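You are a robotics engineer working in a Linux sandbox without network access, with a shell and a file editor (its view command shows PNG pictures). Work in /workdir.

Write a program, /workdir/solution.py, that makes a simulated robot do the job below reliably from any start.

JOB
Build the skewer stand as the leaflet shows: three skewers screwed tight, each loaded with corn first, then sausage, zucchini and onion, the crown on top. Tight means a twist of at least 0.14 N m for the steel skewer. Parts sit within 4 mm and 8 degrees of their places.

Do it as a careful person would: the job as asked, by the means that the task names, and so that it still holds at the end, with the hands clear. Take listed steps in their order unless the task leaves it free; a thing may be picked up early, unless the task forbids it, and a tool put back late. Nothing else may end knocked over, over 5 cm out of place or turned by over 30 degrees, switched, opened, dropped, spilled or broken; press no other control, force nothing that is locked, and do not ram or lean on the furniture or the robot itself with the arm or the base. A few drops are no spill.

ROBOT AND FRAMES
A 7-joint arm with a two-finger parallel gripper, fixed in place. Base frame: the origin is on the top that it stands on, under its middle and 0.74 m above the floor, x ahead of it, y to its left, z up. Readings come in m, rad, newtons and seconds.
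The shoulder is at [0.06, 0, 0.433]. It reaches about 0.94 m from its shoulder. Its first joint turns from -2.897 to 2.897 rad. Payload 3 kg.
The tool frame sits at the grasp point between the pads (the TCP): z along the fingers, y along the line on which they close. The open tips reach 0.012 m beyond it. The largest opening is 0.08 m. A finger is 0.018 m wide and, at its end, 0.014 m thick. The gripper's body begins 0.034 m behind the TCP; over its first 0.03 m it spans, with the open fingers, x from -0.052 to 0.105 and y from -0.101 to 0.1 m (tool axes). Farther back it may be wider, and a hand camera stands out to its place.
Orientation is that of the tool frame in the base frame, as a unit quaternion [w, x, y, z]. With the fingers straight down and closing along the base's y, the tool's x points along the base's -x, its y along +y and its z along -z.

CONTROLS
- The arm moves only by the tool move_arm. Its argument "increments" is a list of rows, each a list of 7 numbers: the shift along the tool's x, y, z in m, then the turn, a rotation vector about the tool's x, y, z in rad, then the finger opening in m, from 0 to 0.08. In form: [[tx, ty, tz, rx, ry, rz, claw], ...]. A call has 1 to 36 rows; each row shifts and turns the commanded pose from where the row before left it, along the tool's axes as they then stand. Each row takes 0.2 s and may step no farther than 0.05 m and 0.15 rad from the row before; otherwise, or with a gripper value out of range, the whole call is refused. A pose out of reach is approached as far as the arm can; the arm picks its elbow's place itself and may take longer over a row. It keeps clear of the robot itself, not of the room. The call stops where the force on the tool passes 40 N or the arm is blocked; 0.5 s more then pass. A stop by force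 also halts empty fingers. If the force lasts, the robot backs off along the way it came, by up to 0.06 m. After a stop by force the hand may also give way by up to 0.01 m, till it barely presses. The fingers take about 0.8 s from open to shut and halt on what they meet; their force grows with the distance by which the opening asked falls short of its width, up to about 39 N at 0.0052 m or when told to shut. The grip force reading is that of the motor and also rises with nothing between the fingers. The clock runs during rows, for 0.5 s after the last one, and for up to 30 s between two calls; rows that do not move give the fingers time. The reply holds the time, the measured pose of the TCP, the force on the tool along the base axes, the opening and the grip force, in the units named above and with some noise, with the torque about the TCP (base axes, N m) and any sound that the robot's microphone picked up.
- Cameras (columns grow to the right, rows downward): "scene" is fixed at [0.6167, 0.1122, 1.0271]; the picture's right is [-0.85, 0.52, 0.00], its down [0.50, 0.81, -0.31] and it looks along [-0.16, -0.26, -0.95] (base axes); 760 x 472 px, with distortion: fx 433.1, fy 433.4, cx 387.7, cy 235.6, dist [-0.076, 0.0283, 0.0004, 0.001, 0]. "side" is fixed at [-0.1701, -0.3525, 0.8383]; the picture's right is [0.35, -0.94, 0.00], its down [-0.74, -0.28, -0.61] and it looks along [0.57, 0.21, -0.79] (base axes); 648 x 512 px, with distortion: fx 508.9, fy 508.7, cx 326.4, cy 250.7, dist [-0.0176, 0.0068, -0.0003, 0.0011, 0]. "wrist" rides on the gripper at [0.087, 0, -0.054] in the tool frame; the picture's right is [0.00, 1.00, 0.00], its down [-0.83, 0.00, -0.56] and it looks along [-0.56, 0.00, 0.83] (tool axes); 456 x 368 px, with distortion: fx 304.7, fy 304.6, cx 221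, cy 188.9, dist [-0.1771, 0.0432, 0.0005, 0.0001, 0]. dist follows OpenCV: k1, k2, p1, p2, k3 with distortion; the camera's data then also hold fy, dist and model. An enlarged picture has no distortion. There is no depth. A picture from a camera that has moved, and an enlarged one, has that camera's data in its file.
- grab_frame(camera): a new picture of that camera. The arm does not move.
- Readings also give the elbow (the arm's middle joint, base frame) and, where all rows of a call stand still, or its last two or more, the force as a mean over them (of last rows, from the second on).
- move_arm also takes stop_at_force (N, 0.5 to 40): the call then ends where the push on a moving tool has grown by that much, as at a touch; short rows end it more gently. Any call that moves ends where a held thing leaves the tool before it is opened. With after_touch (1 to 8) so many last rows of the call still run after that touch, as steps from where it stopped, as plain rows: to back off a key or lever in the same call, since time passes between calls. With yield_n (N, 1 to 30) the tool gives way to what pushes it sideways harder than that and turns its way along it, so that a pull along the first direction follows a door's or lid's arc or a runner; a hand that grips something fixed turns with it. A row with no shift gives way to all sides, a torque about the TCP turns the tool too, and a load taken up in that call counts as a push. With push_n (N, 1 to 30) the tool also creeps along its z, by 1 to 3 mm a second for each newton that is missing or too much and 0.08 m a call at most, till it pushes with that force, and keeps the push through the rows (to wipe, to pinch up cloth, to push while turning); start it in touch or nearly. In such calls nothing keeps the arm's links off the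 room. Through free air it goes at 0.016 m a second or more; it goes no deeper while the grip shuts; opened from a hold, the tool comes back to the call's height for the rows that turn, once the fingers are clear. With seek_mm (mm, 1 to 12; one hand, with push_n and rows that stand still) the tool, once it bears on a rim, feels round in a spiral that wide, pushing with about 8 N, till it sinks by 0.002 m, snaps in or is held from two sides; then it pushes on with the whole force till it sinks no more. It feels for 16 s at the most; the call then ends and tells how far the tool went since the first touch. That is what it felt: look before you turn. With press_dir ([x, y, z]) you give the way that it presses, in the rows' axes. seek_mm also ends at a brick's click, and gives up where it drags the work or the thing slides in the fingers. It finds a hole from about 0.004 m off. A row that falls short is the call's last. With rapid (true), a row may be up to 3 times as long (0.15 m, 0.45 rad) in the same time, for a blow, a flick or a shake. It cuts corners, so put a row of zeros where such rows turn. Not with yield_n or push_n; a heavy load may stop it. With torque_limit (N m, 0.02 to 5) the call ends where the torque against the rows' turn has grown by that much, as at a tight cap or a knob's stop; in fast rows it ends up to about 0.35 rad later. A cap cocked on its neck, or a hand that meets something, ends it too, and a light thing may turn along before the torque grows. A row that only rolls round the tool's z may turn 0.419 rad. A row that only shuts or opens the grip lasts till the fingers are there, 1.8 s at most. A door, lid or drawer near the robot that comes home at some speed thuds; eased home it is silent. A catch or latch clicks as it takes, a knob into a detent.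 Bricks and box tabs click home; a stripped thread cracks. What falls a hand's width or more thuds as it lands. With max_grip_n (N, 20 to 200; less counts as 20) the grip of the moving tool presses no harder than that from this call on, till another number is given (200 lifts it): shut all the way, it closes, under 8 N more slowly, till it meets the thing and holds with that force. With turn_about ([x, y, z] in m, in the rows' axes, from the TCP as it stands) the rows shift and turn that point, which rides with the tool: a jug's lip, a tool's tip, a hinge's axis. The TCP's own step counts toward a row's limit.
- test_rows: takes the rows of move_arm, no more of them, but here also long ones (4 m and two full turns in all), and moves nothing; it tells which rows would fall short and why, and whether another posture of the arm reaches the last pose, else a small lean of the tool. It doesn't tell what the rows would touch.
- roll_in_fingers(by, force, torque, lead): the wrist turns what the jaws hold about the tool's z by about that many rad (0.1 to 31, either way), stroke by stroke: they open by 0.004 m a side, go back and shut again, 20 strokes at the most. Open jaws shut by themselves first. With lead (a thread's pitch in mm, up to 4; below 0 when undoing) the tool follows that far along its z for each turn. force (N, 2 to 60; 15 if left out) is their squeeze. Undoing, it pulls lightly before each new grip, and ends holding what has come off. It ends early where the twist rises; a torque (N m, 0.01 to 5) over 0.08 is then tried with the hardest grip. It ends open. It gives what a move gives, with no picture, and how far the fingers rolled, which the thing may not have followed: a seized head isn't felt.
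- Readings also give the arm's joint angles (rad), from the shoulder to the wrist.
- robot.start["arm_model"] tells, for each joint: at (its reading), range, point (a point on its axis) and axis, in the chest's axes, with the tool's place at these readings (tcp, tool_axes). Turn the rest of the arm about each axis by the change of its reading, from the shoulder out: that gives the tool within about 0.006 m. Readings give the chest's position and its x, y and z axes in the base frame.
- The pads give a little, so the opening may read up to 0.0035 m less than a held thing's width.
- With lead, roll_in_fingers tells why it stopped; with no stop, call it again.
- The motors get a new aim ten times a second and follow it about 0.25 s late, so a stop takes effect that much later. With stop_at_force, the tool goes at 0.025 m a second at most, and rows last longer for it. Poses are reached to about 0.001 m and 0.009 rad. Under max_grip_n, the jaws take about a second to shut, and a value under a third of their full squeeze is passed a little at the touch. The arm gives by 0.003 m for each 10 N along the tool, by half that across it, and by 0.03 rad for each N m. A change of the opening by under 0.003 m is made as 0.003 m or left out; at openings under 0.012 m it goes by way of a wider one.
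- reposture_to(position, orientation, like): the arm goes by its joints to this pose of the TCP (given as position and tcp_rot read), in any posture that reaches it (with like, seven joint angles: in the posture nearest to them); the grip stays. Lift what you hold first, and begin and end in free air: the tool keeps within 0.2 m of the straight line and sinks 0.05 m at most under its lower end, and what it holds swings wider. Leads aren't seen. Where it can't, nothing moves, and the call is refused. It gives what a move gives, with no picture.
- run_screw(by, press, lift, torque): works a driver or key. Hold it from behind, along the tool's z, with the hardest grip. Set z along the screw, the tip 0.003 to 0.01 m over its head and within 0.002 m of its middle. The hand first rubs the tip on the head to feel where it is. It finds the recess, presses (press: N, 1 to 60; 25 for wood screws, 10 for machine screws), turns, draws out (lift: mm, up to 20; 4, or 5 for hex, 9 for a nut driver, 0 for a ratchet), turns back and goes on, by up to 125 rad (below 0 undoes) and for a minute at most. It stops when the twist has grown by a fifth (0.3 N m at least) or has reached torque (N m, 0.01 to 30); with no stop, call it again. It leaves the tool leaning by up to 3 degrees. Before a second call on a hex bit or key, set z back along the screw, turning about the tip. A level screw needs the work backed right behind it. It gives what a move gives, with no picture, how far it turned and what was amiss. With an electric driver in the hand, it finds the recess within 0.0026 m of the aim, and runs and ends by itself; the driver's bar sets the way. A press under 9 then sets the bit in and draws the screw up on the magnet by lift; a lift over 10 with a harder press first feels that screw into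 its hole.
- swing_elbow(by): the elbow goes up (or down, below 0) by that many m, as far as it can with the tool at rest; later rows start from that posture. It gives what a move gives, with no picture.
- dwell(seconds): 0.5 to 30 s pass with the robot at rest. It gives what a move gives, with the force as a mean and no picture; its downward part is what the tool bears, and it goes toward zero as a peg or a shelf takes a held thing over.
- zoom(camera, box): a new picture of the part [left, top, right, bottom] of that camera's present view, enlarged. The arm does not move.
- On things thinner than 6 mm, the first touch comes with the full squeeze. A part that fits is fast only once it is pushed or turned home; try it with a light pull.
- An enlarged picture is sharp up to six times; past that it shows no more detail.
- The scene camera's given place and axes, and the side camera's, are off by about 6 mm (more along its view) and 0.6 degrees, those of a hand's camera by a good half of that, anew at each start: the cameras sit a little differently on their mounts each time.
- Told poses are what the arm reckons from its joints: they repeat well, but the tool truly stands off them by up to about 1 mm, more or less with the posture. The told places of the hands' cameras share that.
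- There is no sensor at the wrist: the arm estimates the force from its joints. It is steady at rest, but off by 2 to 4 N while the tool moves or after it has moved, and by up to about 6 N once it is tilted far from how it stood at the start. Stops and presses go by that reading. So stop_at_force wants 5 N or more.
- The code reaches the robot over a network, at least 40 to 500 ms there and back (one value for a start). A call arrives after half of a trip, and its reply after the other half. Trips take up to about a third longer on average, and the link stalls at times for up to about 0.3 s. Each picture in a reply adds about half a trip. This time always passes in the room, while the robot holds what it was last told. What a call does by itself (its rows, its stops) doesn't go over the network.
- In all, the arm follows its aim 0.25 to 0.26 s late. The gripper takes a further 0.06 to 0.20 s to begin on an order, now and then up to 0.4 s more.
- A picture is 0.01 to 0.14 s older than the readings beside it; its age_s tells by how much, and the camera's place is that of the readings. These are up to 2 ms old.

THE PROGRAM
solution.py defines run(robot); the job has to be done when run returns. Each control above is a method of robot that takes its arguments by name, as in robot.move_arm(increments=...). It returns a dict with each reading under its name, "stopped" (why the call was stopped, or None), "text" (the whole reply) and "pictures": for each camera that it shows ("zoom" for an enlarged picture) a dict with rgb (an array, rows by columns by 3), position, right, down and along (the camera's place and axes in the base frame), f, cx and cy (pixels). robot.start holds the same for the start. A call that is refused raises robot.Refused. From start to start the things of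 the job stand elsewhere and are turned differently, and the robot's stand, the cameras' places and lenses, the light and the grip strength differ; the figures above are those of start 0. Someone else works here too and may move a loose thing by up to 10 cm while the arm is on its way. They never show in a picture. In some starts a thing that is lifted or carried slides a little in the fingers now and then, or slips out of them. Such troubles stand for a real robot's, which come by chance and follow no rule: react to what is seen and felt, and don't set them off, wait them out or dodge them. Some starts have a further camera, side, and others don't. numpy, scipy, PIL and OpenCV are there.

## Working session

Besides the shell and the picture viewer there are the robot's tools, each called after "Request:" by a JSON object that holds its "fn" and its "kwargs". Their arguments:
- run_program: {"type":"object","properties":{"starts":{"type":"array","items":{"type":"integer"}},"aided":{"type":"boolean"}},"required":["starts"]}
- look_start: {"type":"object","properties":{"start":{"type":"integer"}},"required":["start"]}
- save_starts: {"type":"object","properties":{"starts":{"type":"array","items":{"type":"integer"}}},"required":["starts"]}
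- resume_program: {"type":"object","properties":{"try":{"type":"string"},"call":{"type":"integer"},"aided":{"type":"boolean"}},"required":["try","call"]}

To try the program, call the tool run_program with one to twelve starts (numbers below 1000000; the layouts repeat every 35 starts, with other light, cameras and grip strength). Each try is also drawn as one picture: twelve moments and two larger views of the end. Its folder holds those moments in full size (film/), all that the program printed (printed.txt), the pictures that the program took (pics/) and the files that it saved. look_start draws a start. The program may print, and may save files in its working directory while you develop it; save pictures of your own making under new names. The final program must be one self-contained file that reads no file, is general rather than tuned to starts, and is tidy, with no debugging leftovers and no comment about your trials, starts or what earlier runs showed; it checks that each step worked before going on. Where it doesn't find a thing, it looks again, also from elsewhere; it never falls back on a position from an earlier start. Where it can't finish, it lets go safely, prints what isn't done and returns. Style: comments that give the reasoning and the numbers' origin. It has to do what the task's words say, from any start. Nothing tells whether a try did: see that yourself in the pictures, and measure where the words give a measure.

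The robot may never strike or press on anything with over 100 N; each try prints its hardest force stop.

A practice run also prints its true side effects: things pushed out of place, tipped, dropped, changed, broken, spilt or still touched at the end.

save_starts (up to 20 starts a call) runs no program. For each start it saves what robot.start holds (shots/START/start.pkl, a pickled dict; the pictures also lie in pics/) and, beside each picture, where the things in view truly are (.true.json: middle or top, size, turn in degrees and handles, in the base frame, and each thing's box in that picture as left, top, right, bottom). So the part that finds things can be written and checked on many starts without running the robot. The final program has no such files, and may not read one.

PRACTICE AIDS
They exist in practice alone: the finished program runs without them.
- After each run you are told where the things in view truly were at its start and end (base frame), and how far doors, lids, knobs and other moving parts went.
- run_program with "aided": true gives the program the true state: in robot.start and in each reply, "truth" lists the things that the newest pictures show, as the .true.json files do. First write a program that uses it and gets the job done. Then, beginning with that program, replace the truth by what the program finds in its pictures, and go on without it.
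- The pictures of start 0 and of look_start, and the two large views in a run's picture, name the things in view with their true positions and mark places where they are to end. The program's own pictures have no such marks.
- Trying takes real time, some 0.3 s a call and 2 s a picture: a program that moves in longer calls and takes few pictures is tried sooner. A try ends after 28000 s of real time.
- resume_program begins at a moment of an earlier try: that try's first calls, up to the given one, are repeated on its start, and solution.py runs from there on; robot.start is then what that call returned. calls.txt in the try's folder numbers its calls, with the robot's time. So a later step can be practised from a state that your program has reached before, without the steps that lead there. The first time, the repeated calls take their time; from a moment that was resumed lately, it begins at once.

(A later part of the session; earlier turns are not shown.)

Request:
{"fn": "run_program", "kwargs": {"starts": [153,160,161,162,163,164,165,166,167,168,169,170], "aided": true}}

```text
start 153: the program ran to its end; ended at 987 s after 525 calls; force stops 0; side effects: none; picture: runs/074_start153/film.png
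truly, at the start (base frame, m): skewer pan middle [0.28, -0.313, 0.013], turned 180.0 degrees; corn wheel middle [0.578, -0.225, 0.023], turned 180.0 degrees; sausage slice middle [0.409, -0.343, 0.022], turned -83.0 degrees; zucchini slice middle [0.644, -0.573, 0.011], turned -176.0 degrees; onion slice middle [0.428, -0.222, 0.021], turned -33.0 degrees; corn wheel middle [0.35, -0.095, 0.014], turned -15.0 degrees; sausage slice middle [0.464, -0.463, 0.022], turned -17.0 degrees; zucchini slice middle [0.662, -0.169, 0.011], turned 37.0 degrees; onion slice middle [0.238, -0.455, 0.012], turned 7.0 degrees; corn wheel middle [0.67, -0.413, 0.014], turned -55.0 degrees; sausage slice middle [0.455, -0.118, 0.013], turned 64.0 degrees; zucchini slice middle [0.504, -0.242, 0.02], turned -70.0 degrees; onion slice middle [0.655, -0.298, 0.012], turned 115.0 degrees; skewer crown middle [0.119, -0.239, 0.017], turned 156.0 degrees; steel skewer middle [0.117, -0.43, 0.078], turned -162.0 degrees; steel skewer middle [0.057, -0.443, 0.078], turned -177.0 degrees
truly, at the end (base frame, m): skewer pan middle [0.283, -0.314, 0.013], turned 179.0 degrees; corn wheel middle [0.247, -0.304, 0.046], turned 165.0 degrees; sausage slice middle [0.32, -0.304, 0.073], turned -159.0 degrees; zucchini slice middle [0.283, -0.368, 0.097], turned -78.0 degrees; onion slice middle [0.247, -0.303, 0.12], turned -40.0 degrees; corn wheel middle [0.32, -0.304, 0.046], turned -105.0 degrees; sausage slice middle [0.247, -0.303, 0.073], turned 42.0 degrees; zucchini slice middle [0.247, -0.303, 0.097], turned 6.0 degrees; onion slice middle [0.32, -0.304, 0.12], turned 22.0 degrees; corn wheel middle [0.283, -0.367, 0.046], turned 27.0 degrees; sausage slice middle [0.283, -0.367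, 0.073], turned -156.0 degrees; zucchini slice middle [0.32, -0.305, 0.097], turned -94.0 degrees; onion slice middle [0.283, -0.367, 0.12], turned -157.0 degrees; skewer crown middle [0.283, -0.336, 0.149], turned -180.0 degrees; steel skewer middle [0.32, -0.304, 0.092], turned 78.0 degrees; steel skewer middle [0.247, -0.304, 0.092], turned -51.0 degrees
The stand is built.

start 160: the program ran to its end; ended at 1000 s after 574 calls; force stops 0; side effects: none; picture: runs/074_start160/film.png
truly, at the start (base frame, m): skewer pan middle [0.259, -0.301, 0.013], turned 176.0 degrees; corn wheel middle [0.578, -0.539, 0.014], turned -153.0 degrees; sausage slice middle [0.511, -0.021, 0.013], turned -25.0 degrees; zucchini slice middle [0.668, -0.264, 0.011], turned -122.0 degrees; onion slice middle [0.653, -0.455, 0.012], turned -50.0 degrees; corn wheel middle [0.608, -0.08, 0.014], turned -99.0 degrees; sausage slice middle [0.667, -0.166, 0.013], turned 5.0 degrees; zucchini slice middle [0.327, -0.101, 0.011], turned -44.0 degrees; onion slice middle [0.426, -0.297, 0.021], turned -96.0 degrees; corn wheel middle [0.426, -0.38, 0.023], turned -166.0 degrees; sausage slice middle [0.254, -0.138, 0.013], turned 161.0 degrees; zucchini slice middle [0.424, -0.047, 0.011], turned 68.0 degrees; onion slice middle [0.52, -0.232, 0.021], turned -159.0 degrees; skewer crown middle [0.065, -0.23, 0.017], turned -169.0 degrees; steel skewer middle [0.114, -0.368, 0.078], turned 176.0 degrees; steel skewer middle [0.066, -0.38, 0.078], turned -176.0 degrees
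truly, at the end (base frame, m): skewer pan middle [0.26, -0.3, 0.013], turned 176.0 degrees; corn wheel middle [0.257, -0.354, 0.046], turned 174.0 degrees; zucchini slice middle [0.298, -0.293, 0.097], turned -30.0 degrees; onion slice middle [0.298, -0.293, 0.12], turned 50.0 degrees; corn wheel middle [0.297, -0.294, 0.046], turned -171.0 degrees; sausage slice middle [0.297, -0.293, 0.073], turned 100.0 degrees; zucchini slice middle [0.225, -0.288, 0.097], turned -106.0 degrees; onion slice middle [0.225, -0.288, 0.12], turned -142.0 degrees; corn wheel middle [0.224, -0.288, 0.046], turned -133.0 degrees; sausage slice middle [0.225, -0.289, 0.073], turned -150.0 degrees; zucchini slice middle [0.257, -0.354, 0.097], turned -168.0 degrees; onion slice middle [0.257, -0.353, 0.12], turned -141.0 degrees; skewer crown middle [0.269, -0.307, 0.149], turned -63.0 degrees; steel skewer middle [0.225, -0.288, 0.092], turned 35.0 degrees; steel skewer middle [0.257, -0.353, 0.092], turned 103.0 degrees; steel skewer middle [0.297, -0.293, 0.092], turned 7.0 degrees
Try 1 to screw on skewer 2 failed: stopped in row 6: the held thing left the tool; the commanded pose is now the measured one
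The stand is built.

start 161: the program ran to its end; ended at 912 s after 557 calls; force stops 0; side effects: none; picture: runs/074_start161/film.png
truly, at the start (base frame, m): skewer pan middle [0.315, -0.322, 0.013], turned -176.0 degrees; corn wheel middle [0.545, -0.309, 0.023], turned -85.0 degrees; sausage slice middle [0.39, -0.461, 0.013], turned -17.0 degrees; zucchini slice middle [0.476, -0.358, 0.02], turned -23.0 degrees; onion slice middle [0.722, -0.372, 0.012], turned -56.0 degrees; corn wheel middle [0.597, -0.222, 0.023], turned 107.0 degrees; sausage slice middle [0.471, -0.431, 0.022], turned 169.0 degrees; zucchini slice middle [0.279, -0.133, 0.011], turned -68.0 degrees; onion slice middle [0.611, -0.486, 0.019], turned -63.0 degrees; corn wheel middle [0.466, -0.258, 0.023], turned 161.0 degrees; sausage slice middle [0.72, -0.503, 0.013], turned -27.0 degrees; zucchini slice middle [0.493, -0.124, 0.011], turned 32.0 degrees; onion slice middle [0.717, -0.28, 0.012], turned 36.0 degrees; skewer crown middle [0.11, -0.305, 0.017], turned 146.0 degrees; steel skewer middle [0.251, -0.461, 0.078], turned 175.0 degrees; steel skewer middle [0.186, -0.421, 0.078], turned 146.0 degrees
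truly, at the end (base frame, m): skewer pan middle [0.313, -0.321, 0.013], turned -178.0 degrees; corn wheel middle [0.315, -0.374, 0.046], turned 0.0 degrees; sausage slice middle [0.276, -0.313, 0.073], turned 43.0 degrees; zucchini slice middle [0.276, -0.313, 0.097], turned -157.0 degrees; onion slice middle [0.349, -0.309, 0.12], turned -22.0 degrees; corn wheel middle [0.349, -0.31, 0.046], turned -109.0 degrees; sausage slice middle [0.315, -0.375, 0.073], turned -26.0 degrees; zucchini slice middle [0.315, -0.374, 0.097], turned -8.0 degrees; onion slice middle [0.276, -0.313, 0.12], turned 111.0 degrees; corn wheel middle [0.276, -0.313, 0.046], turned 7.0 degrees; sausage slice middle [0.349, -0.309, 0.073], turned 101.0 degrees; zucchini slice middle [0.349, -0.31, 0.097], turned -30.0 degrees; onion slice middle [0.315, -0.374, 0.12], turned 137.0 degrees; skewer crown middle [0.313, -0.343, 0.149], turned -177.0 degrees; steel skewer middle [0.276, -0.313, 0.092], turned -2.0 degrees; steel skewer middle [0.315, -0.374, 0.092], turned -61.0 degrees
Try 1 to put corn on skewer 1 failed: the corn does not look as it should
The stand is built.

start 162: the program ran to its end; ended at 983 s after 574 calls; force stops 0; side effects: none; picture: runs/074_start162/film.png
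truly, at the start (base frame, m): skewer pan middle [0.439, 0.007, 0.013], turned -130.0 degrees; corn wheel middle [0.478, 0.404, 0.014], turned -122.0 degrees; sausage slice middle [0.694, 0.21, 0.022], turned 169.0 degrees; zucchini slice middle [0.401, 0.254, 0.011], turned 136.0 degrees; onion slice middle [0.614, 0.398, 0.012], turned 101.0 degrees; corn wheel middle [0.725, 0.281, 0.014], turned 176.0 degrees; sausage slice middle [0.707, 0.055, 0.022], turned -175.0 degrees; zucchini slice middle [0.601, -0.041, 0.011], turned 72.0 degrees; onion slice middle [0.8, 0.214, 0.012], turned -116.0 degrees; corn wheel middle [0.322, 0.171, 0.014], turned -138.0 degrees; sausage slice middle [0.59, 0.284, 0.022], turned -170.0 degrees; zucchini slice middle [0.671, 0.108, 0.02], turned -34.0 degrees; onion slice middle [0.801, 0.093, 0.017], turned 59.0 degrees; skewer crown middle [0.299, -0.091, 0.017], turned -153.0 degrees; steel skewer middle [0.463, -0.164, 0.078], turned -151.0 degrees; steel skewer middle [0.371, -0.219, 0.078], turned -162.0 degrees
truly, at the end (base frame, m): skewer pan middle [0.437, 0.008, 0.013], turned -131.0 degrees; corn wheel middle [0.454, 0.042, 0.046], turned -95.0 degrees; sausage slice middle [0.454, 0.043, 0.073], turned -155.0 degrees; zucchini slice middle [0.454, 0.043, 0.097], turned 111.0 degrees; onion slice middle [0.454, 0.042, 0.12], turned 136.0 degrees; corn wheel middle [0.478, -0.027, 0.046], turned -90.0 degrees; sausage slice middle [0.406, -0.013, 0.073], turned 47.0 degrees; zucchini slice middle [0.406, -0.013, 0.097], turned 113.0 degrees; onion slice middle [0.478, -0.027, 0.12], turned 1.0 degrees; corn wheel middle [0.407, -0.012, 0.046], turned -149.0 degrees; sausage slice middle [0.478, -0.026,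 0.073], turned -53.0 degrees; zucchini slice middle [0.478, -0.027, 0.097], turned 92.0 degrees; onion slice middle [0.406, -0.013, 0.12], turned -51.0 degrees; skewer crown middle [0.454, -0.007, 0.149], turned -131.0 degrees; steel skewer middle [0.406, -0.013, 0.092], turned 39.0 degrees; steel skewer middle [0.478, -0.026, 0.092], turned -98.0 degrees
Try 1 to put zucchini on skewer 1 failed: the zucchini does not look as it should
The stand is built.

start 163: the program ran to its end; ended at 1451 s after 699 calls; force stops 2, the hardest at 40 N; side effects: none; picture: runs/074_start163/film.png
truly, at the start (base frame, m): skewer pan middle [0.27, -0.331, 0.013], turned 176.0 degrees; corn wheel middle [0.577, -0.319, 0.023], turned 67.0 degrees; sausage slice middle [0.508, -0.091, 0.013], turned -159.0 degrees; zucchini slice middle [0.355, -0.122, 0.011], turned -177.0 degrees; onion slice middle [0.435, -0.383, 0.021], turned -88.0 degrees; corn wheel middle [0.23, -0.135, 0.014], turned 140.0 degrees; sausage slice middle [0.448, -0.232, 0.022], turned 28.0 degrees; zucchini slice middle [0.594, -0.403, 0.02], turned 133.0 degrees; onion slice middle [0.503, -0.396, 0.021], turned -89.0 degrees; corn wheel middle [0.666, -0.231, 0.014], turned 152.0 degrees; sausage slice middle [0.677, -0.496, 0.013], turned -161.0 degrees; zucchini slice middle [0.427, -0.09, 0.011], turned 19.0 degrees; onion slice middle [0.569, -0.536, 0.012], turned 75.0 degrees; skewer crown middle [0.098, -0.21, 0.017], turned -155.0 degrees; steel skewer middle [0.118, -0.377, 0.078], turned -142.0 degrees; steel skewer middle [0.064, -0.368, 0.078], turned 163.0 degrees
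truly, at the end (base frame, m): skewer pan middle [0.275, -0.304, 0.013], turned -172.0 degrees; corn wheel middle [0.283, -0.357, 0.046], turned 175.0 degrees; zucchini slice middle [0.237, -0.299, 0.097], turned 116.0 degrees; onion slice middle [0.237, -0.299, 0.12], turned -30.0 degrees; corn wheel middle [0.238, -0.3, 0.046], turned 87.0 degrees; sausage slice middle [0.238, -0.299, 0.073], turned -18.0 degrees; zucchini slice middle [0.31, -0.29, 0.097], turned 147.0 degrees; onion slice middle [0.282, -0.357, 0.12], turned -51.0 degrees; corn wheel middle [0.31, -0.29, 0.046], turned 174.0 degrees; sausage slice middle [0.31, -0.289, 0.073], turned -107.0 degrees; zucchini slice middle [0.282, -0.357, 0.097], turned 116.0 degrees; onion slice middle [0.31, -0.29, 0.12], turned 67.0 degrees; skewer crown middle [0.277, -0.326, 0.149], turned -172.0 degrees; steel skewer middle [0.237, -0.299, 0.092], turned -119.0 degrees; steel skewer middle [0.282, -0.357, 0.092], turned -167.0 degrees; steel skewer middle [0.31, -0.29, 0.092], turned -48.0 degrees
draw [0.0001 0.03   0.    ] 0.03
Try 1 to make room round the pan failed: stopped in row 8: the force on the tool passed its limit at 40 N (the readings are from after the stop); the commanded pose is now the measured one
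draw [0.0001 0.03   0.    ] 0.03
Try 2 to make room round the pan failed: stopped in row 8: the force on the tool passed its limit at 40 N (the readings are from after the stop); the commanded pose is now the measured one
draw [0.0001 0.03   0.    ] 0.03
Try 3 to make room round the pan failed: stopped in row 8: the force on the tool changed by as much as was asked; the commanded pose now lies on the row's line, as far along as the tool got
draw [0.0001 0.03   0.    ] 0.03
Try 4 to make room round the pan failed: stopped in row 1: the force on the tool changed by as much as was asked; the commanded pose now lies on the row's line, as far along as the tool got
draw [0.0001 0.03   0.    ] 0.03
Try 5 to make room round the pan failed: stopped in row 1: the force on the tool changed by as much as was asked; the commanded pose now lies on the row's line, as far along as the tool got
Try 1 to put corn on skewer 2 failed: stopped in row 4: the held thing left the tool; the commanded pose is now the measured one
The stand is built.

start 164: the program ran to its end; ended at 1497 s after 685 calls; force stops 1, the hardest at 40 N; side effects: none; picture: runs/074_start164/film.png
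truly, at the start (base frame, m): skewer pan middle [0.28, -0.213, 0.013], turned 180.0 degrees; corn wheel middle [0.625, -0.124, 0.02], turned 151.0 degrees; sausage slice middle [0.624, -0.233, 0.018], turned -166.0 degrees; zucchini slice middle [0.396, 0.021, 0.011], turned 100.0 degrees; onion slice middle [0.568, -0.482, 0.012], turned 111.0 degrees; corn wheel middle [0.545, -0.157, 0.023], turned -119.0 degrees; sausage slice middle [0.455, -0.212, 0.022], turned -31.0 degrees; zucchini slice middle [0.547, 0.078, 0.011], turned 139.0 degrees; onion slice middle [0.243, -0.353, 0.012], turned 17.0 degrees; corn wheel middle [0.309, -0.047, 0.014], turned 153.0 degrees; sausage slice middle [0.488, 0.007, 0.013], turned -50.0 degrees; zucchini slice middle [0.669, -0.338, 0.011], turned 22.0 degrees; onion slice middle [0.371, -0.355, 0.012], turned -178.0 degrees; skewer crown middle [0.103, -0.162, 0.017], turned -180.0 degrees; steel skewer middle [0.17, -0.347, 0.078], turned 143.0 degrees; steel skewer middle [0.161, -0.249, 0.078], turned 173.0 degrees
truly, at the end (base frame, m): skewer pan middle [0.278, -0.211, 0.013], turned -180.0 degrees; corn wheel middle [0.315, -0.201, 0.046], turned -85.0 degrees; sausage slice middle [0.278, -0.264, 0.073], turned -75.0 degrees; zucchini slice middle [0.242, -0.201, 0.097], turned -12.0 degrees; onion slice middle [0.314, -0.201, 0.12], turned 99.0 degrees; corn wheel middle [0.278, -0.264, 0.046], turned -156.0 degrees; sausage slice middle [0.241, -0.201, 0.073], turned -45.0 degrees; zucchini slice middle [0.277, -0.264, 0.097], turned 79.0 degrees; onion slice middle [0.241, -0.201, 0.12], turned 35.0 degrees; corn wheel middle [0.241, -0.201, 0.046], turned -170.0 degrees; sausage slice middle [0.314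, -0.201, 0.073], turned -47.0 degrees; zucchini slice middle [0.314, -0.2, 0.097], turned 105.0 degrees; onion slice middle [0.278, -0.264, 0.12], turned -140.0 degrees; skewer crown middle [0.277, -0.233, 0.149], turned -180.0 degrees; steel skewer middle [0.278, -0.264, 0.092], turned -150.0 degrees; steel skewer middle [0.242, -0.201, 0.092], turned -149.0 degrees
Try 1 to put corn on skewer 2 failed: the corn does not look as it should
Try 1 to put corn on skewer 3 failed: stopped in row 5: the held thing left the tool; the commanded pose is now the measured one
Try 1 to put sausage on skewer 2 failed: the sausage lies where the hand meets something
pull sausage None
Try 1 to put onion on skewer 1 failed: stopped in row 6: the held thing left the tool; the commanded pose is now the measured one
pull onion [-0.0866  0.0246  0.    ]
Try 2 to put onion on skewer 1 failed: stopped in row 3: the force on the tool passed its limit at 40 N (the readings are from after the stop); the commanded pose is now the measured one
pull onion [-0.0858  0.0271  0.    ]
pull onion [-0.0299  0.0021  0.    ]
The stand is built.

start 165: the program ran to its end; ended at 1168 s after 565 calls; force stops 0; side effects: none; picture: runs/074_start165/film.png
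truly, at the start (base frame, m): skewer pan middle [0.277, 0.306, 0.013], turned -95.0 degrees; corn wheel middle [0.111, 0.573, 0.014], turned 106.0 degrees; sausage slice middle [0.417, 0.715, 0.013], turned 159.0 degrees; zucchini slice middle [0.586, 0.602, 0.011], turned 144.0 degrees; onion slice middle [0.505, 0.707, 0.012], turned -83.0 degrees; corn wheel middle [0.225, 0.555, 0.023], turned -50.0 degrees; sausage slice middle [0.271, 0.741, 0.013], turned 156.0 degrees; zucchini slice middle [0.099, 0.364, 0.011], turned 145.0 degrees; onion slice middle [0.447, 0.602, 0.021], turned -4.0 degrees; corn wheel middle [0.225, 0.482, 0.023], turned -10.0 degrees; sausage slice middle [0.211, 0.651, 0.022], turned -163.0 degrees; zucchini slice middle [0.298, 0.48, 0.02], turned 7.0 degrees; onion slice middle [0.408, 0.48, 0.021], turned 54.0 degrees; skewer crown middle [0.319, 0.126, 0.017], turned -54.0 degrees; steel skewer middle [0.456, 0.277, 0.078], turned -93.0 degrees; steel skewer middle [0.423, 0.103, 0.078], turned -88.0 degrees
truly, at the end (base frame, m): skewer pan middle [0.275, 0.304, 0.013], turned -96.0 degrees; corn wheel middle [0.27, 0.341, 0.046], turned 136.0 degrees; sausage slice middle [0.328, 0.299, 0.073], turned -68.0 degrees; zucchini slice middle [0.269, 0.341, 0.097], turned -156.0 degrees; onion slice middle [0.27, 0.341, 0.12], turned 159.0 degrees; corn wheel middle [0.328, 0.298, 0.046], turned 50.0 degrees; sausage slice middle [0.269, 0.341, 0.073], turned -129.0 degrees; zucchini slice middle [0.328, 0.298, 0.097], turned 168.0 degrees; onion slice middle [0.328, 0.298, 0.12], turned 147.0 degrees; corn wheel middle [0.262, 0.268, 0.046], turned -1.0 degrees; sausage slice middle [0.262, 0.269, 0.073], turned 28.0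 degrees; zucchini slice middle [0.262, 0.269, 0.097], turned -8.0 degrees; onion slice middle [0.262, 0.268, 0.12], turned 88.0 degrees; skewer crown middle [0.282, 0.312, 0.149], turned 24.0 degrees; steel skewer middle [0.262, 0.269, 0.092], turned -69.0 degrees; steel skewer middle [0.328, 0.299, 0.092], turned -19.0 degrees
pull zucchini [-0.0599 -0.004   0.    ]
The stand is built.

start 166: the program ran to its end; ended at 1506 s after 777 calls; force stops 0; side effects: none; picture: runs/074_start166/film.png
truly, at the start (base frame, m): skewer pan middle [0.38, -0.263, 0.013], turned 180.0 degrees; corn wheel middle [0.769, -0.432, 0.014], turned -160.0 degrees; sausage slice middle [0.764, -0.262, 0.013], turned -98.0 degrees; zucchini slice middle [0.569, -0.121, 0.016], turned -44.0 degrees; onion slice middle [0.442, -0.399, 0.012], turned -91.0 degrees; corn wheel middle [0.595, -0.256, 0.023], turned 51.0 degrees; sausage slice middle [0.479, -0.094, 0.013], turned 79.0 degrees; zucchini slice middle [0.658, -0.552, 0.011], turned -70.0 degrees; onion slice middle [0.627, -0.329, 0.021], turned 163.0 degrees; corn wheel middle [0.535, -0.374, 0.023], turned -70.0 degrees; sausage slice middle [0.78, -0.089, 0.013], turned 149.0 degrees; zucchini slice middle [0.6, 0.006, 0.011], turned 89.0 degrees; onion slice middle [0.408, -0.068, 0.012], turned 106.0 degrees; skewer crown middle [0.21, -0.218, 0.017], turned 150.0 degrees; steel skewer middle [0.256, -0.309, 0.078], turned -178.0 degrees; steel skewer middle [0.252, -0.367, 0.078], turned 169.0 degrees
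truly, at the end (base frame, m): skewer pan middle [0.381, -0.263, 0.013], turned -179.0 degrees; corn wheel middle [0.417, -0.253, 0.046], turned -47.0 degrees; sausage slice middle [0.382, -0.316, 0.073], turned -10.0 degrees; zucchini slice middle [0.345, -0.254, 0.097], turned -137.0 degrees; onion slice middle [0.345, -0.254, 0.12], turned -32.0 degrees; corn wheel middle [0.382, -0.317, 0.046], turned 170.0 degrees; sausage slice middle [0.345, -0.254, 0.073], turned 43.0 degrees; zucchini slice middle [0.418, -0.253, 0.097], turned -107.0 degrees; onion slice middle [0.418, -0.253, 0.12], turned 103.0 degrees; corn wheel middle [0.345, -0.253, 0.046], turned -152.0 degrees; sausage slice middle [0.417, -0.253, 0.073], turned 117.0 degrees; zucchini slice middle [0.382, -0.317, 0.097], turned -152.0 degrees; onion slice middle [0.382, -0.317, 0.12], turned -132.0 degrees; skewer crown middle [0.381, -0.286, 0.149], turned -179.0 degrees; steel skewer middle [0.345, -0.254, 0.092], turned -74.0 degrees; steel skewer middle [0.382, -0.316, 0.092], turned -115.0 degrees
Try 1 to put sausage on skewer 3 failed: stopped in row 5: the held thing left the tool; the commanded pose is now the measured one
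pull zucchini [0.031  0.0845 0.    ]
Try 1 to put the crown on failed: the crown does not look as it should
Try 2 to put the crown on failed: the crown does not look as it should
Try 3 to put the crown on failed: the crown does not look as it should
The stand is built.

start 167: the program ran to its end; ended at 922 s after 555 calls; force stops 0; side effects: none; picture: runs/074_start167/film.png
truly, at the start (base frame, m): skewer pan middle [0.48, -0.031, 0.013], turned -131.0 degrees; corn wheel middle [0.798, -0.009, 0.014], turned 79.0 degrees; sausage slice middle [0.669, 0.048, 0.022], turned 132.0 degrees; zucchini slice middle [0.39, 0.248, 0.011], turned 34.0 degrees; onion slice middle [0.57, 0.089, 0.021], turned 49.0 degrees; corn wheel middle [0.417, 0.336, 0.014], turned 56.0 degrees; sausage slice middle [0.745, 0.29, 0.013], turned -102.0 degrees; zucchini slice middle [0.634, 0.266, 0.02], turned -19.0 degrees; onion slice middle [0.829, 0.126, 0.017], turned 97.0 degrees; corn wheel middle [0.288, 0.021, 0.014], turned -37.0 degrees; sausage slice middle [0.655, 0.388, 0.013], turned -137.0 degrees; zucchini slice middle [0.542, 0.391, 0.011], turned 12.0 degrees; onion slice middle [0.811, 0.227, 0.012], turned 34.0 degrees; skewer crown middle [0.29, -0.174, 0.017], turned -165.0 degrees; steel skewer middle [0.424, -0.183, 0.078], turned -114.0 degrees; steel skewer middle [0.397, -0.235, 0.078], turned -105.0 degrees
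truly, at the end (base frame, m): skewer pan middle [0.477, -0.03, 0.013], turned -131.0 degrees; corn wheel middle [0.517, -0.066, 0.046], turned 120.0 degrees; sausage slice middle [0.446, -0.052, 0.073], turned 163.0 degrees; zucchini slice middle [0.445, -0.051, 0.097], turned -98.0 degrees; onion slice middle [0.445, -0.051, 0.12], turned 59.0 degrees; corn wheel middle [0.493, 0.003, 0.046], turned -9.0 degrees; sausage slice middle [0.517, -0.065, 0.073], turned -29.0 degrees; zucchini slice middle [0.517, -0.066, 0.097], turned 103.0 degrees; onion slice middle [0.517, -0.065, 0.12], turned -133.0 degrees; corn wheel middle [0.446, -0.052, 0.046], turned -27.0 degrees; sausage slice middle [0.493, 0.003, 0.073], turned -27.0 degrees; zucchini slice middle [0.493, 0.004, 0.097], turned 112.0 degrees; onion slice middle [0.493, 0.003, 0.12], turned 52.0 degrees; skewer crown middle [0.493, -0.045, 0.149], turned -131.0 degrees; steel skewer middle [0.446, -0.051, 0.092], turned -51.0 degrees; steel skewer middle [0.517, -0.065, 0.092], turned 48.0 degrees
The stand is built.

start 168: the program ran to its end; ended at 950 s after 525 calls; force stops 0; side effects: none; picture: runs/074_start168/film.png
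truly, at the start (base frame, m): skewer pan middle [0.229, -0.313, 0.013], turned -177.0 degrees; corn wheel middle [0.316, -0.144, 0.014], turned -94.0 degrees; sausage slice middle [0.384, -0.263, 0.022], turned -128.0 degrees; zucchini slice middle [0.628, -0.301, 0.011], turned -11.0 degrees; onion slice middle [0.506, -0.548, 0.012], turned -43.0 degrees; corn wheel middle [0.461, -0.345, 0.023], turned 78.0 degrees; sausage slice middle [0.388, -0.34, 0.022], turned 15.0 degrees; zucchini slice middle [0.547, -0.316, 0.02], turned 128.0 degrees; onion slice middle [0.617, -0.482, 0.012], turned -168.0 degrees; corn wheel middle [0.437, -0.14, 0.014], turned -12.0 degrees; sausage slice middle [0.545, -0.226, 0.022], turned 70.0 degrees; zucchini slice middle [0.25, -0.456, 0.011], turned -85.0 degrees; onion slice middle [0.512, -0.416, 0.021], turned -153.0 degrees; skewer crown middle [0.032, -0.231, 0.017], turned -158.0 degrees; steel skewer middle [0.094, -0.446, 0.078], turned -162.0 degrees; steel skewer middle [0.05, -0.394, 0.078], turned 154.0 degrees
truly, at the end (base frame, m): skewer pan middle [0.229, -0.312, 0.013], turned -178.0 degrees; corn wheel middle [0.192, -0.304, 0.046], turned -78.0 degrees; sausage slice middle [0.231, -0.365, 0.073], turned -102.0 degrees; zucchini slice middle [0.266, -0.301, 0.097], turned 80.0 degrees; onion slice middle [0.231, -0.365, 0.12], turned -176.0 degrees; corn wheel middle [0.231, -0.366, 0.046], turned -165.0 degrees; sausage slice middle [0.192, -0.304, 0.073], turned -14.0 degrees; zucchini slice middle [0.232, -0.366, 0.097], turned -157.0 degrees; onion slice middle [0.266, -0.301, 0.12], turned -148.0 degrees; corn wheel middle [0.265, -0.301, 0.046], turned -25.0 degrees; sausage slice middle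 [0.265, -0.301, 0.073], turned 47.0 degrees; zucchini slice middle [0.192, -0.304, 0.097], turned 0.0 degrees; onion slice middle [0.193, -0.304, 0.12], turned 173.0 degrees; skewer crown middle [0.238, -0.319, 0.149], turned -58.0 degrees; steel skewer middle [0.193, -0.304, 0.092], turned 27.0 degrees; steel skewer middle [0.231, -0.365, 0.092], turned -54.0 degrees
The stand is built.

start 169: the program ran to its end; ended at 1152 s after 639 calls; force stops 0; side effects: none; picture: runs/074_start169/film.png
truly, at the start (base frame, m): skewer pan middle [0.277, -0.305, 0.013], turned -176.0 degrees; corn wheel middle [0.347, -0.029, 0.014], turned 61.0 degrees; sausage slice middle [0.42, -0.054, 0.013], turned 115.0 degrees; zucchini slice middle [0.672, -0.337, 0.011], turned 147.0 degrees; onion slice middle [0.527, -0.5, 0.017], turned 0.0 degrees; corn wheel middle [0.448, -0.208, 0.023], turned 51.0 degrees; sausage slice middle [0.605, -0.387, 0.022], turned 77.0 degrees; zucchini slice middle [0.537, -0.33, 0.02], turned 150.0 degrees; onion slice middle [0.554, -0.621, 0.012], turned 48.0 degrees; corn wheel middle [0.591, -0.246, 0.023], turned -15.0 degrees; sausage slice middle [0.299, -0.119, 0.013], turned -157.0 degrees; zucchini slice middle [0.607, -0.45, 0.02], turned -150.0 degrees; onion slice middle [0.454, -0.45, 0.021], turned 107.0 degrees; skewer crown middle [0.079, -0.23, 0.017], turned -147.0 degrees; steel skewer middle [0.116, -0.387, 0.078], turned -179.0 degrees; steel skewer middle [0.102, -0.45, 0.078], turned 153.0 degrees
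truly, at the end (base frame, m): skewer pan middle [0.279, -0.304, 0.013], turned -175.0 degrees; corn wheel middle [0.283, -0.357, 0.046], turned 157.0 degrees; sausage slice middle [0.314, -0.291, 0.073], turned 82.0 degrees; zucchini slice middle [0.314, -0.292, 0.097], turned -109.0 degrees; onion slice middle [0.283, -0.358, 0.12], turned -138.0 degrees; corn wheel middle [0.241, -0.297, 0.046], turned 64.0 degrees; sausage slice middle [0.283, -0.357, 0.073], turned -85.0 degrees; zucchini slice middle [0.242, -0.298, 0.097], turned 95.0 degrees; onion slice middle [0.314, -0.292, 0.12], turned -61.0 degrees; corn wheel middle [0.313, -0.292, 0.046], turned 131.0 degrees; sausage slice middle [0.242, -0.298, 0.073], turned -114.0 degrees; zucchini slice middle [0.283, -0.357, 0.097], turned -116.0 degrees; onion slice middle [0.241, -0.298, 0.12], turned 155.0 degrees; skewer crown middle [0.288, -0.31, 0.149], turned -55.0 degrees; steel skewer middle [0.242, -0.298, 0.092], turned 67.0 degrees; steel skewer middle [0.283, -0.358, 0.092], turned -51.0 degrees
Try 1 to put sausage on skewer 2 failed: the sausage does not look as it should
Try 1 to put onion on skewer 2 failed: the onion cannot be approached
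pull onion [0.0101 0.0894 0.    ]
The stand is built.

start 170: the program ran to its end; ended at 1144 s after 610 calls; force stops 0; side effects: none; picture: runs/074_start170/film.png
truly, at the start (base frame, m): skewer pan middle [0.312, -0.366, 0.013], turned -179.0 degrees; corn wheel middle [0.637, -0.245, 0.023], turned -9.0 degrees; sausage slice middle [0.534, -0.043, 0.013], turned -58.0 degrees; zucchini slice middle [0.732, -0.207, 0.011], turned 114.0 degrees; onion slice middle [0.589, -0.601, 0.012], turned -98.0 degrees; corn wheel middle [0.719, -0.328, 0.014], turned 35.0 degrees; sausage slice middle [0.605, -0.389, 0.022], turned 9.0 degrees; zucchini slice middle [0.552, -0.256, 0.02], turned 21.0 degrees; onion slice middle [0.598, -0.531, 0.012], turned 77.0 degrees; corn wheel middle [0.539, -0.118, 0.014], turned 64.0 degrees; sausage slice middle [0.465, -0.332, 0.022], turned 133.0 degrees; zucchini slice middle [0.681, -0.531, 0.011], turned 108.0 degrees; onion slice middle [0.484, -0.392, 0.021], turned 176.0 degrees; skewer crown middle [0.273, -0.105, 0.017], turned -101.0 degrees; steel skewer middle [0.142, -0.334, 0.078], turned 158.0 degrees; steel skewer middle [0.117, -0.414, 0.078], turned 140.0 degrees
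truly, at the end (base frame, m): skewer pan middle [0.315, -0.365, 0.013], turned -179.0 degrees; corn wheel middle [0.317, -0.418, 0.046], turned 113.0 degrees; sausage slice middle [0.352, -0.354, 0.073], turned 87.0 degrees; zucchini slice middle [0.352, -0.354, 0.097], turned -141.0 degrees; onion slice middle [0.351, -0.354, 0.12], turned 45.0 degrees; corn wheel middle [0.351, -0.355, 0.046], turned 134.0 degrees; sausage slice middle [0.316, -0.418, 0.073], turned 0.0 degrees; zucchini slice middle [0.279, -0.356, 0.097], turned 89.0 degrees; onion slice middle [0.316, -0.418, 0.12], turned -65.0 degrees; corn wheel middle [0.279, -0.356, 0.046], turned 87.0 degrees; sausage slice middle [0.279, -0.355, 0.073], turned 72.0 degrees; zucchini slice middle [0.316, -0.418, 0.097], turned -145.0 degrees; onion slice middle [0.279, -0.356, 0.12], turned 43.0 degrees; skewer crown middle [0.315, -0.386, 0.149], turned -179.0 degrees; steel skewer middle [0.279, -0.356, 0.092], turned -89.0 degrees; steel skewer middle [0.316, -0.418, 0.092], turned -62.0 degrees
Try 1 to put sausage on skewer 2 failed: the sausage does not look as it should
pull onion [0.0394 0.0809 0.    ]
The stand is built.
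```

```bash
cd /workdir; ls; ls src; wc -l src/*.py; ls -d tries/074* 2>/dev/null || find . -maxdepth 2 -name '074*' | head -20
```

```text
dev
new_073
pics
runs
shots
solution.py
src
src_022
src_027
src_035
src_046
src_058
src_059
src_064x
src_069
src_071
src_073
src_074
src_old073
start0
trace.txt
a_base.py
b_sizes.py
c_view.py
d_fit.py
e_spot.py
f_world.py
f_xroom.py
g_arm.py
h_plan.py
i_scout.py
j_hand.py
k_job.py
   104 src/a_base.py
    48 src/b_sizes.py
    96 src/c_view.py
   191 src/d_fit.py
   191 src/e_spot.py
   246 src/f_world.py
    80 src/f_xroom.py
   139 src/g_arm.py
   450 src/h_plan.py
   300 src/i_scout.py
   240 src/j_hand.py
   193 src/k_job.py
  2278 total
./runs/074_start161
./runs/074_start168
./runs/074_start165
./runs/074_start167
./runs/074_start169
./runs/074_start170
./runs/074_start162
./runs/074_start166
./runs/074_start153
./runs/074_start160
./runs/074_start164
./runs/074_start163
```

```bash
cd /workdir; cat src/k_job.py
```

```text
# -------------------------------------------------------------------------------------------- the job

TRIES = 8  # for each step
LEAD = 0.001  # the thread's pitch
# A skewer is seated after three turns, and it follows the fingers to within 4 %. Much more would do
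# harm: a seated rod rolls between the pads and drags the pan along.
SPIN = 3.18 * TURN
TIGHT = 0.14  # N m, as the job asks
WRENCH_GRIP = 30  # N; on a foot that gives about 0.3 N m, and more would twist the pan round
STROKES = (1, 1, 1, 5 / 6, 4 / 6, 3 / 6)  # on a foot, as shares of the longest


class Builder(Handler):
    """The leaflet's steps. Each can be begun again after a setback."""

    def __init__(self, robot):
        super().__init__(robot)
        self.to_spin = 0.0  # how far the newest skewer has yet to be turned by its rod

    def steps(self):
        steps = {"find the parts": self.survey, "make room round the pan": self.draw_pan}
        for index in range(3):
            steps[f"screw on skewer {index + 1}"] = partial(self.screw_on, index)
            steps[f"tighten skewer {index + 1}"] = partial(self.tighten, index)
        for kind, index in product(FOODS, range(3)):
            steps[f"put {kind} on skewer {index + 1}"] = partial(self.load, kind, index)
        return {**steps, "put the crown on": partial(self.load, "crown", 2)}

    def persist(self, name, step, recover):
        """Do a step, recovering and trying again after each setback; returns whether it is done."""
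        for attempt in range(TRIES):
            try:
                if attempt:
                    recover()
                step()
                return True
            except (Setback, self.robot.Refused) as why:
                print(f"Try {attempt + 1} to {name} failed: {why}")
        return False

    def fetch(self, kind, puts):
        """Take the part of this kind that is surest and, of equals, most in the way: nearest to the pan."""
        def rank(part):
            return apart(part.spot, self.layout.pan[:3, 3]) - 2 * part.belief + 0.3 * part.misses

        self.unwind()
        self.find(kind, 1)
        parts = [part for part in self.layout.loose if part.kind == kind]
        if not parts:
            raise Setback(f"no {kind} is to be seen")
        self.take(min(parts, key=rank), puts)

    def draw_pan(self):
        """Draw the pan forward a little if it stands so near the leaflet that a foot could not be turned."""
        plans = self.layout.plan_draw(self.arm.tool)
        if plans:
            plan = self.reach_down(plans, "a stud")
            self.arm.grip(0.0)
            self.layout.pan = shifted(self.layout.pan, plan.work)
            self.way_out = backed(plan.path, plan.work, 1)
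            self.move(self.way_out[:1], stop_at_force=3 * TOUCH)
            self.arm.grip(plan.opening)
            self.withdraw()
            self.follow_pan(moved=True)

    def turning(self, index, start, angle, step=0.14, lead=0.0):
        """Poses that turn the hand clockwise about a stud, sinking by lead for each turn."""
        stud = self.layout.stud(index)
        return [stud @ pose(-lead * turned / TURN * UP, -turned * UP) @ inverse(stud) @ start
                for turned in np.linspace(0, angle, 2 + int(angle / step))[1:]]

    def set_on(self, index):
        """Set a skewer on its stud. Returns the plan for turning it, with the fingers still on its rod."""
        _, self.layout.order = self.layout.best_order(self.layout.pan)
        self.fetch("skewer", partial(self.layout.plan_strokes, index))
        plan = self.first_in_reach(self.layout.plan_strokes(index, self.held), "screw the skewer on")
        # The aim lies below the thread's start, so that a touch ends the way down.
        down = plan._replace(path=np.array([shifted(plan.path[0], -0.004 * UP), plan.path[-1]]))
        self.lower_onto(down, (THREAD_START + STUD_TOP) / 2)
        self.held, self.to_spin = None, SPIN
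        self.layout.stacks[index].append("skewer")
        return plan

    def screw_on(self, index):
        """Spin a skewer down by its rod, stroke by stroke."""
        if self.layout.stacks[index]:
            plan = self.reach_down(self.layout.plan_strokes(index), "the rod")
        else:
            plan = self.set_on(index)
        start = self.arm.tool
        self.way_out = descents(start[None], HOVER - start[2, 3])[0]
        strokes = max(1, int(np.ceil(self.to_spin / plan.work)))
        angle = self.to_spin / strokes
        # Each stroke returns the way it went, so the fingers find the rod where they left it; at
        # both ends two rows give them time. Only an upright hand turns quickly without straying.
        poses = [start, *self.turning(index, start, angle, 0.3 if tilt(start) > np.pi - 0.05 else 0.14, LEAD)]
        there, back = poses + poses[-1:] * 2, poses[::-1] + poses[:1] * 2
        rows = self.arm.rows(there + back, start, [0.0] * len(there) + [plan.opening] * len(back))
        self.arm.opening = plan.opening
        for _ in range(strokes):
            if not self.arm.send(rows, rapid=True):
                raise Setback(self.arm.reading["stopped"])
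            self.to_spin -= angle
        self.withdraw()

    def wrench(self, index, start, angle, opening):
        """Grip a skewer's foot, turn it, let go and turn back. Returns the twist at the stroke's end.

        The torque reading wanders by 0.1 N m with every move, but by only half that as the fingers
        open, so the twist is taken to be what drops then.
        """
        self.arm.grip(0.0, max_grip_n=WRENCH_GRIP)
        if abs(self.arm.reading["opening"] - 2 * FOOT_RADIUS) > 0.004:
            raise Setback("the skewer's foot is not between the fingers")
        there = self.turning(index, start, angle)
        self.move(there)
        loaded = self.arm.reading["wrist_torque"][2]
        self.arm.grip(opening)
        twist = loaded - self.arm.reading["wrist_torque"][2]
        self.move(there[-2::-1] + [start])
        return twist

    def tighten(self, index):
        """The thin rod slips before it is tight, so the last 25 degrees are turned by the foot.

        The pads bite on it only once in 30 degrees, and best in a brisk stroke. So three strokes sweep
        more than that; the others end earlier, to feel the twist in a bite. A low reading is a reason
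        to tighten again, but it is too unsure to leave the stand unfinished for it.
        """
        layout, twist = self.layout, TIGHT
        for _ in range(3):
            if twist < TIGHT / 2:  # it hardly resists, so it may not be down yet
                self.to_spin = SPIN / 2
                self.screw_on(index)
            self.unwind()
            self.follow_pan()
            if not layout.plan_tighten(index):  # the nearest loose part is in the way
                self.take(min(layout.likely(), key=lambda part: apart(part.spot, layout.pan[:3, 3])))
                self.set_down()
            plan = self.reach_down(layout.plan_tighten(index), "the foot")
            start = self.arm.tool
            twists = [self.wrench(index, start, share * plan.work, plan.opening) for share in STROKES]
            twist = np.mean(sorted(twists)[-2:])
            self.withdraw()
            self.follow_pan()
            if twist >= TIGHT + 0.03:  # the two highest of six noisy readings overstate it by so much
                return
        print(f"Skewer {index + 1} was turned till the pads slipped; the twist felt like {twist:.2f} N m.")

    def load(self, kind, index):
        """Thread a slice, or the crown, over the tips. It slides the rest of the way by its weight."""
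        layout, stack = self.layout, self.layout.stacks[index]

        def puts(held):
            return layout.plan_load(held, index, self.arm.tool)

        if kind not in stack:
            self.fetch(kind, puts)
            self.lower_onto(self.first_in_reach(puts(self.held), f"put the {kind} on"), TIPS - ABOVE)
            self.let_go()
            stack.append(kind)
            self.withdraw()
        self.arm.grip(WIDE_OPEN)
        if not self.in_place(Part(kind, layout.home(kind, index))):
            # It may only be hidden. It has gone astray if there is a loose one too many.
            self.find(kind, layout.missing(kind) + 1)
            if self.knows({kind: layout.missing(kind) + 1}):
                stack.remove(kind)
                raise Setback(f"the {kind} is not on the stand")
            print(f"The {kind} went on, but could not be seen in its place.")

    def stand_clear(self):
        """Leave the hand empty and high over the table."""
        self.get_free()
        if self.held:
            self.set_down()
        if self.layout:
            self.travel(self.aloft(0.4, 0.4))


def run(robot):
    builder = Builder(robot)
    left = builder.steps()
    try:
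        for name, step in list(left.items()):
            if not builder.persist(name, step, builder.recover):
                break
            del left[name]
    finally:
        builder.persist("take the hand away", builder.stand_clear, builder.get_free)
        print(f"Not done: {', '.join(left)}." if left else "The stand is built.")
```

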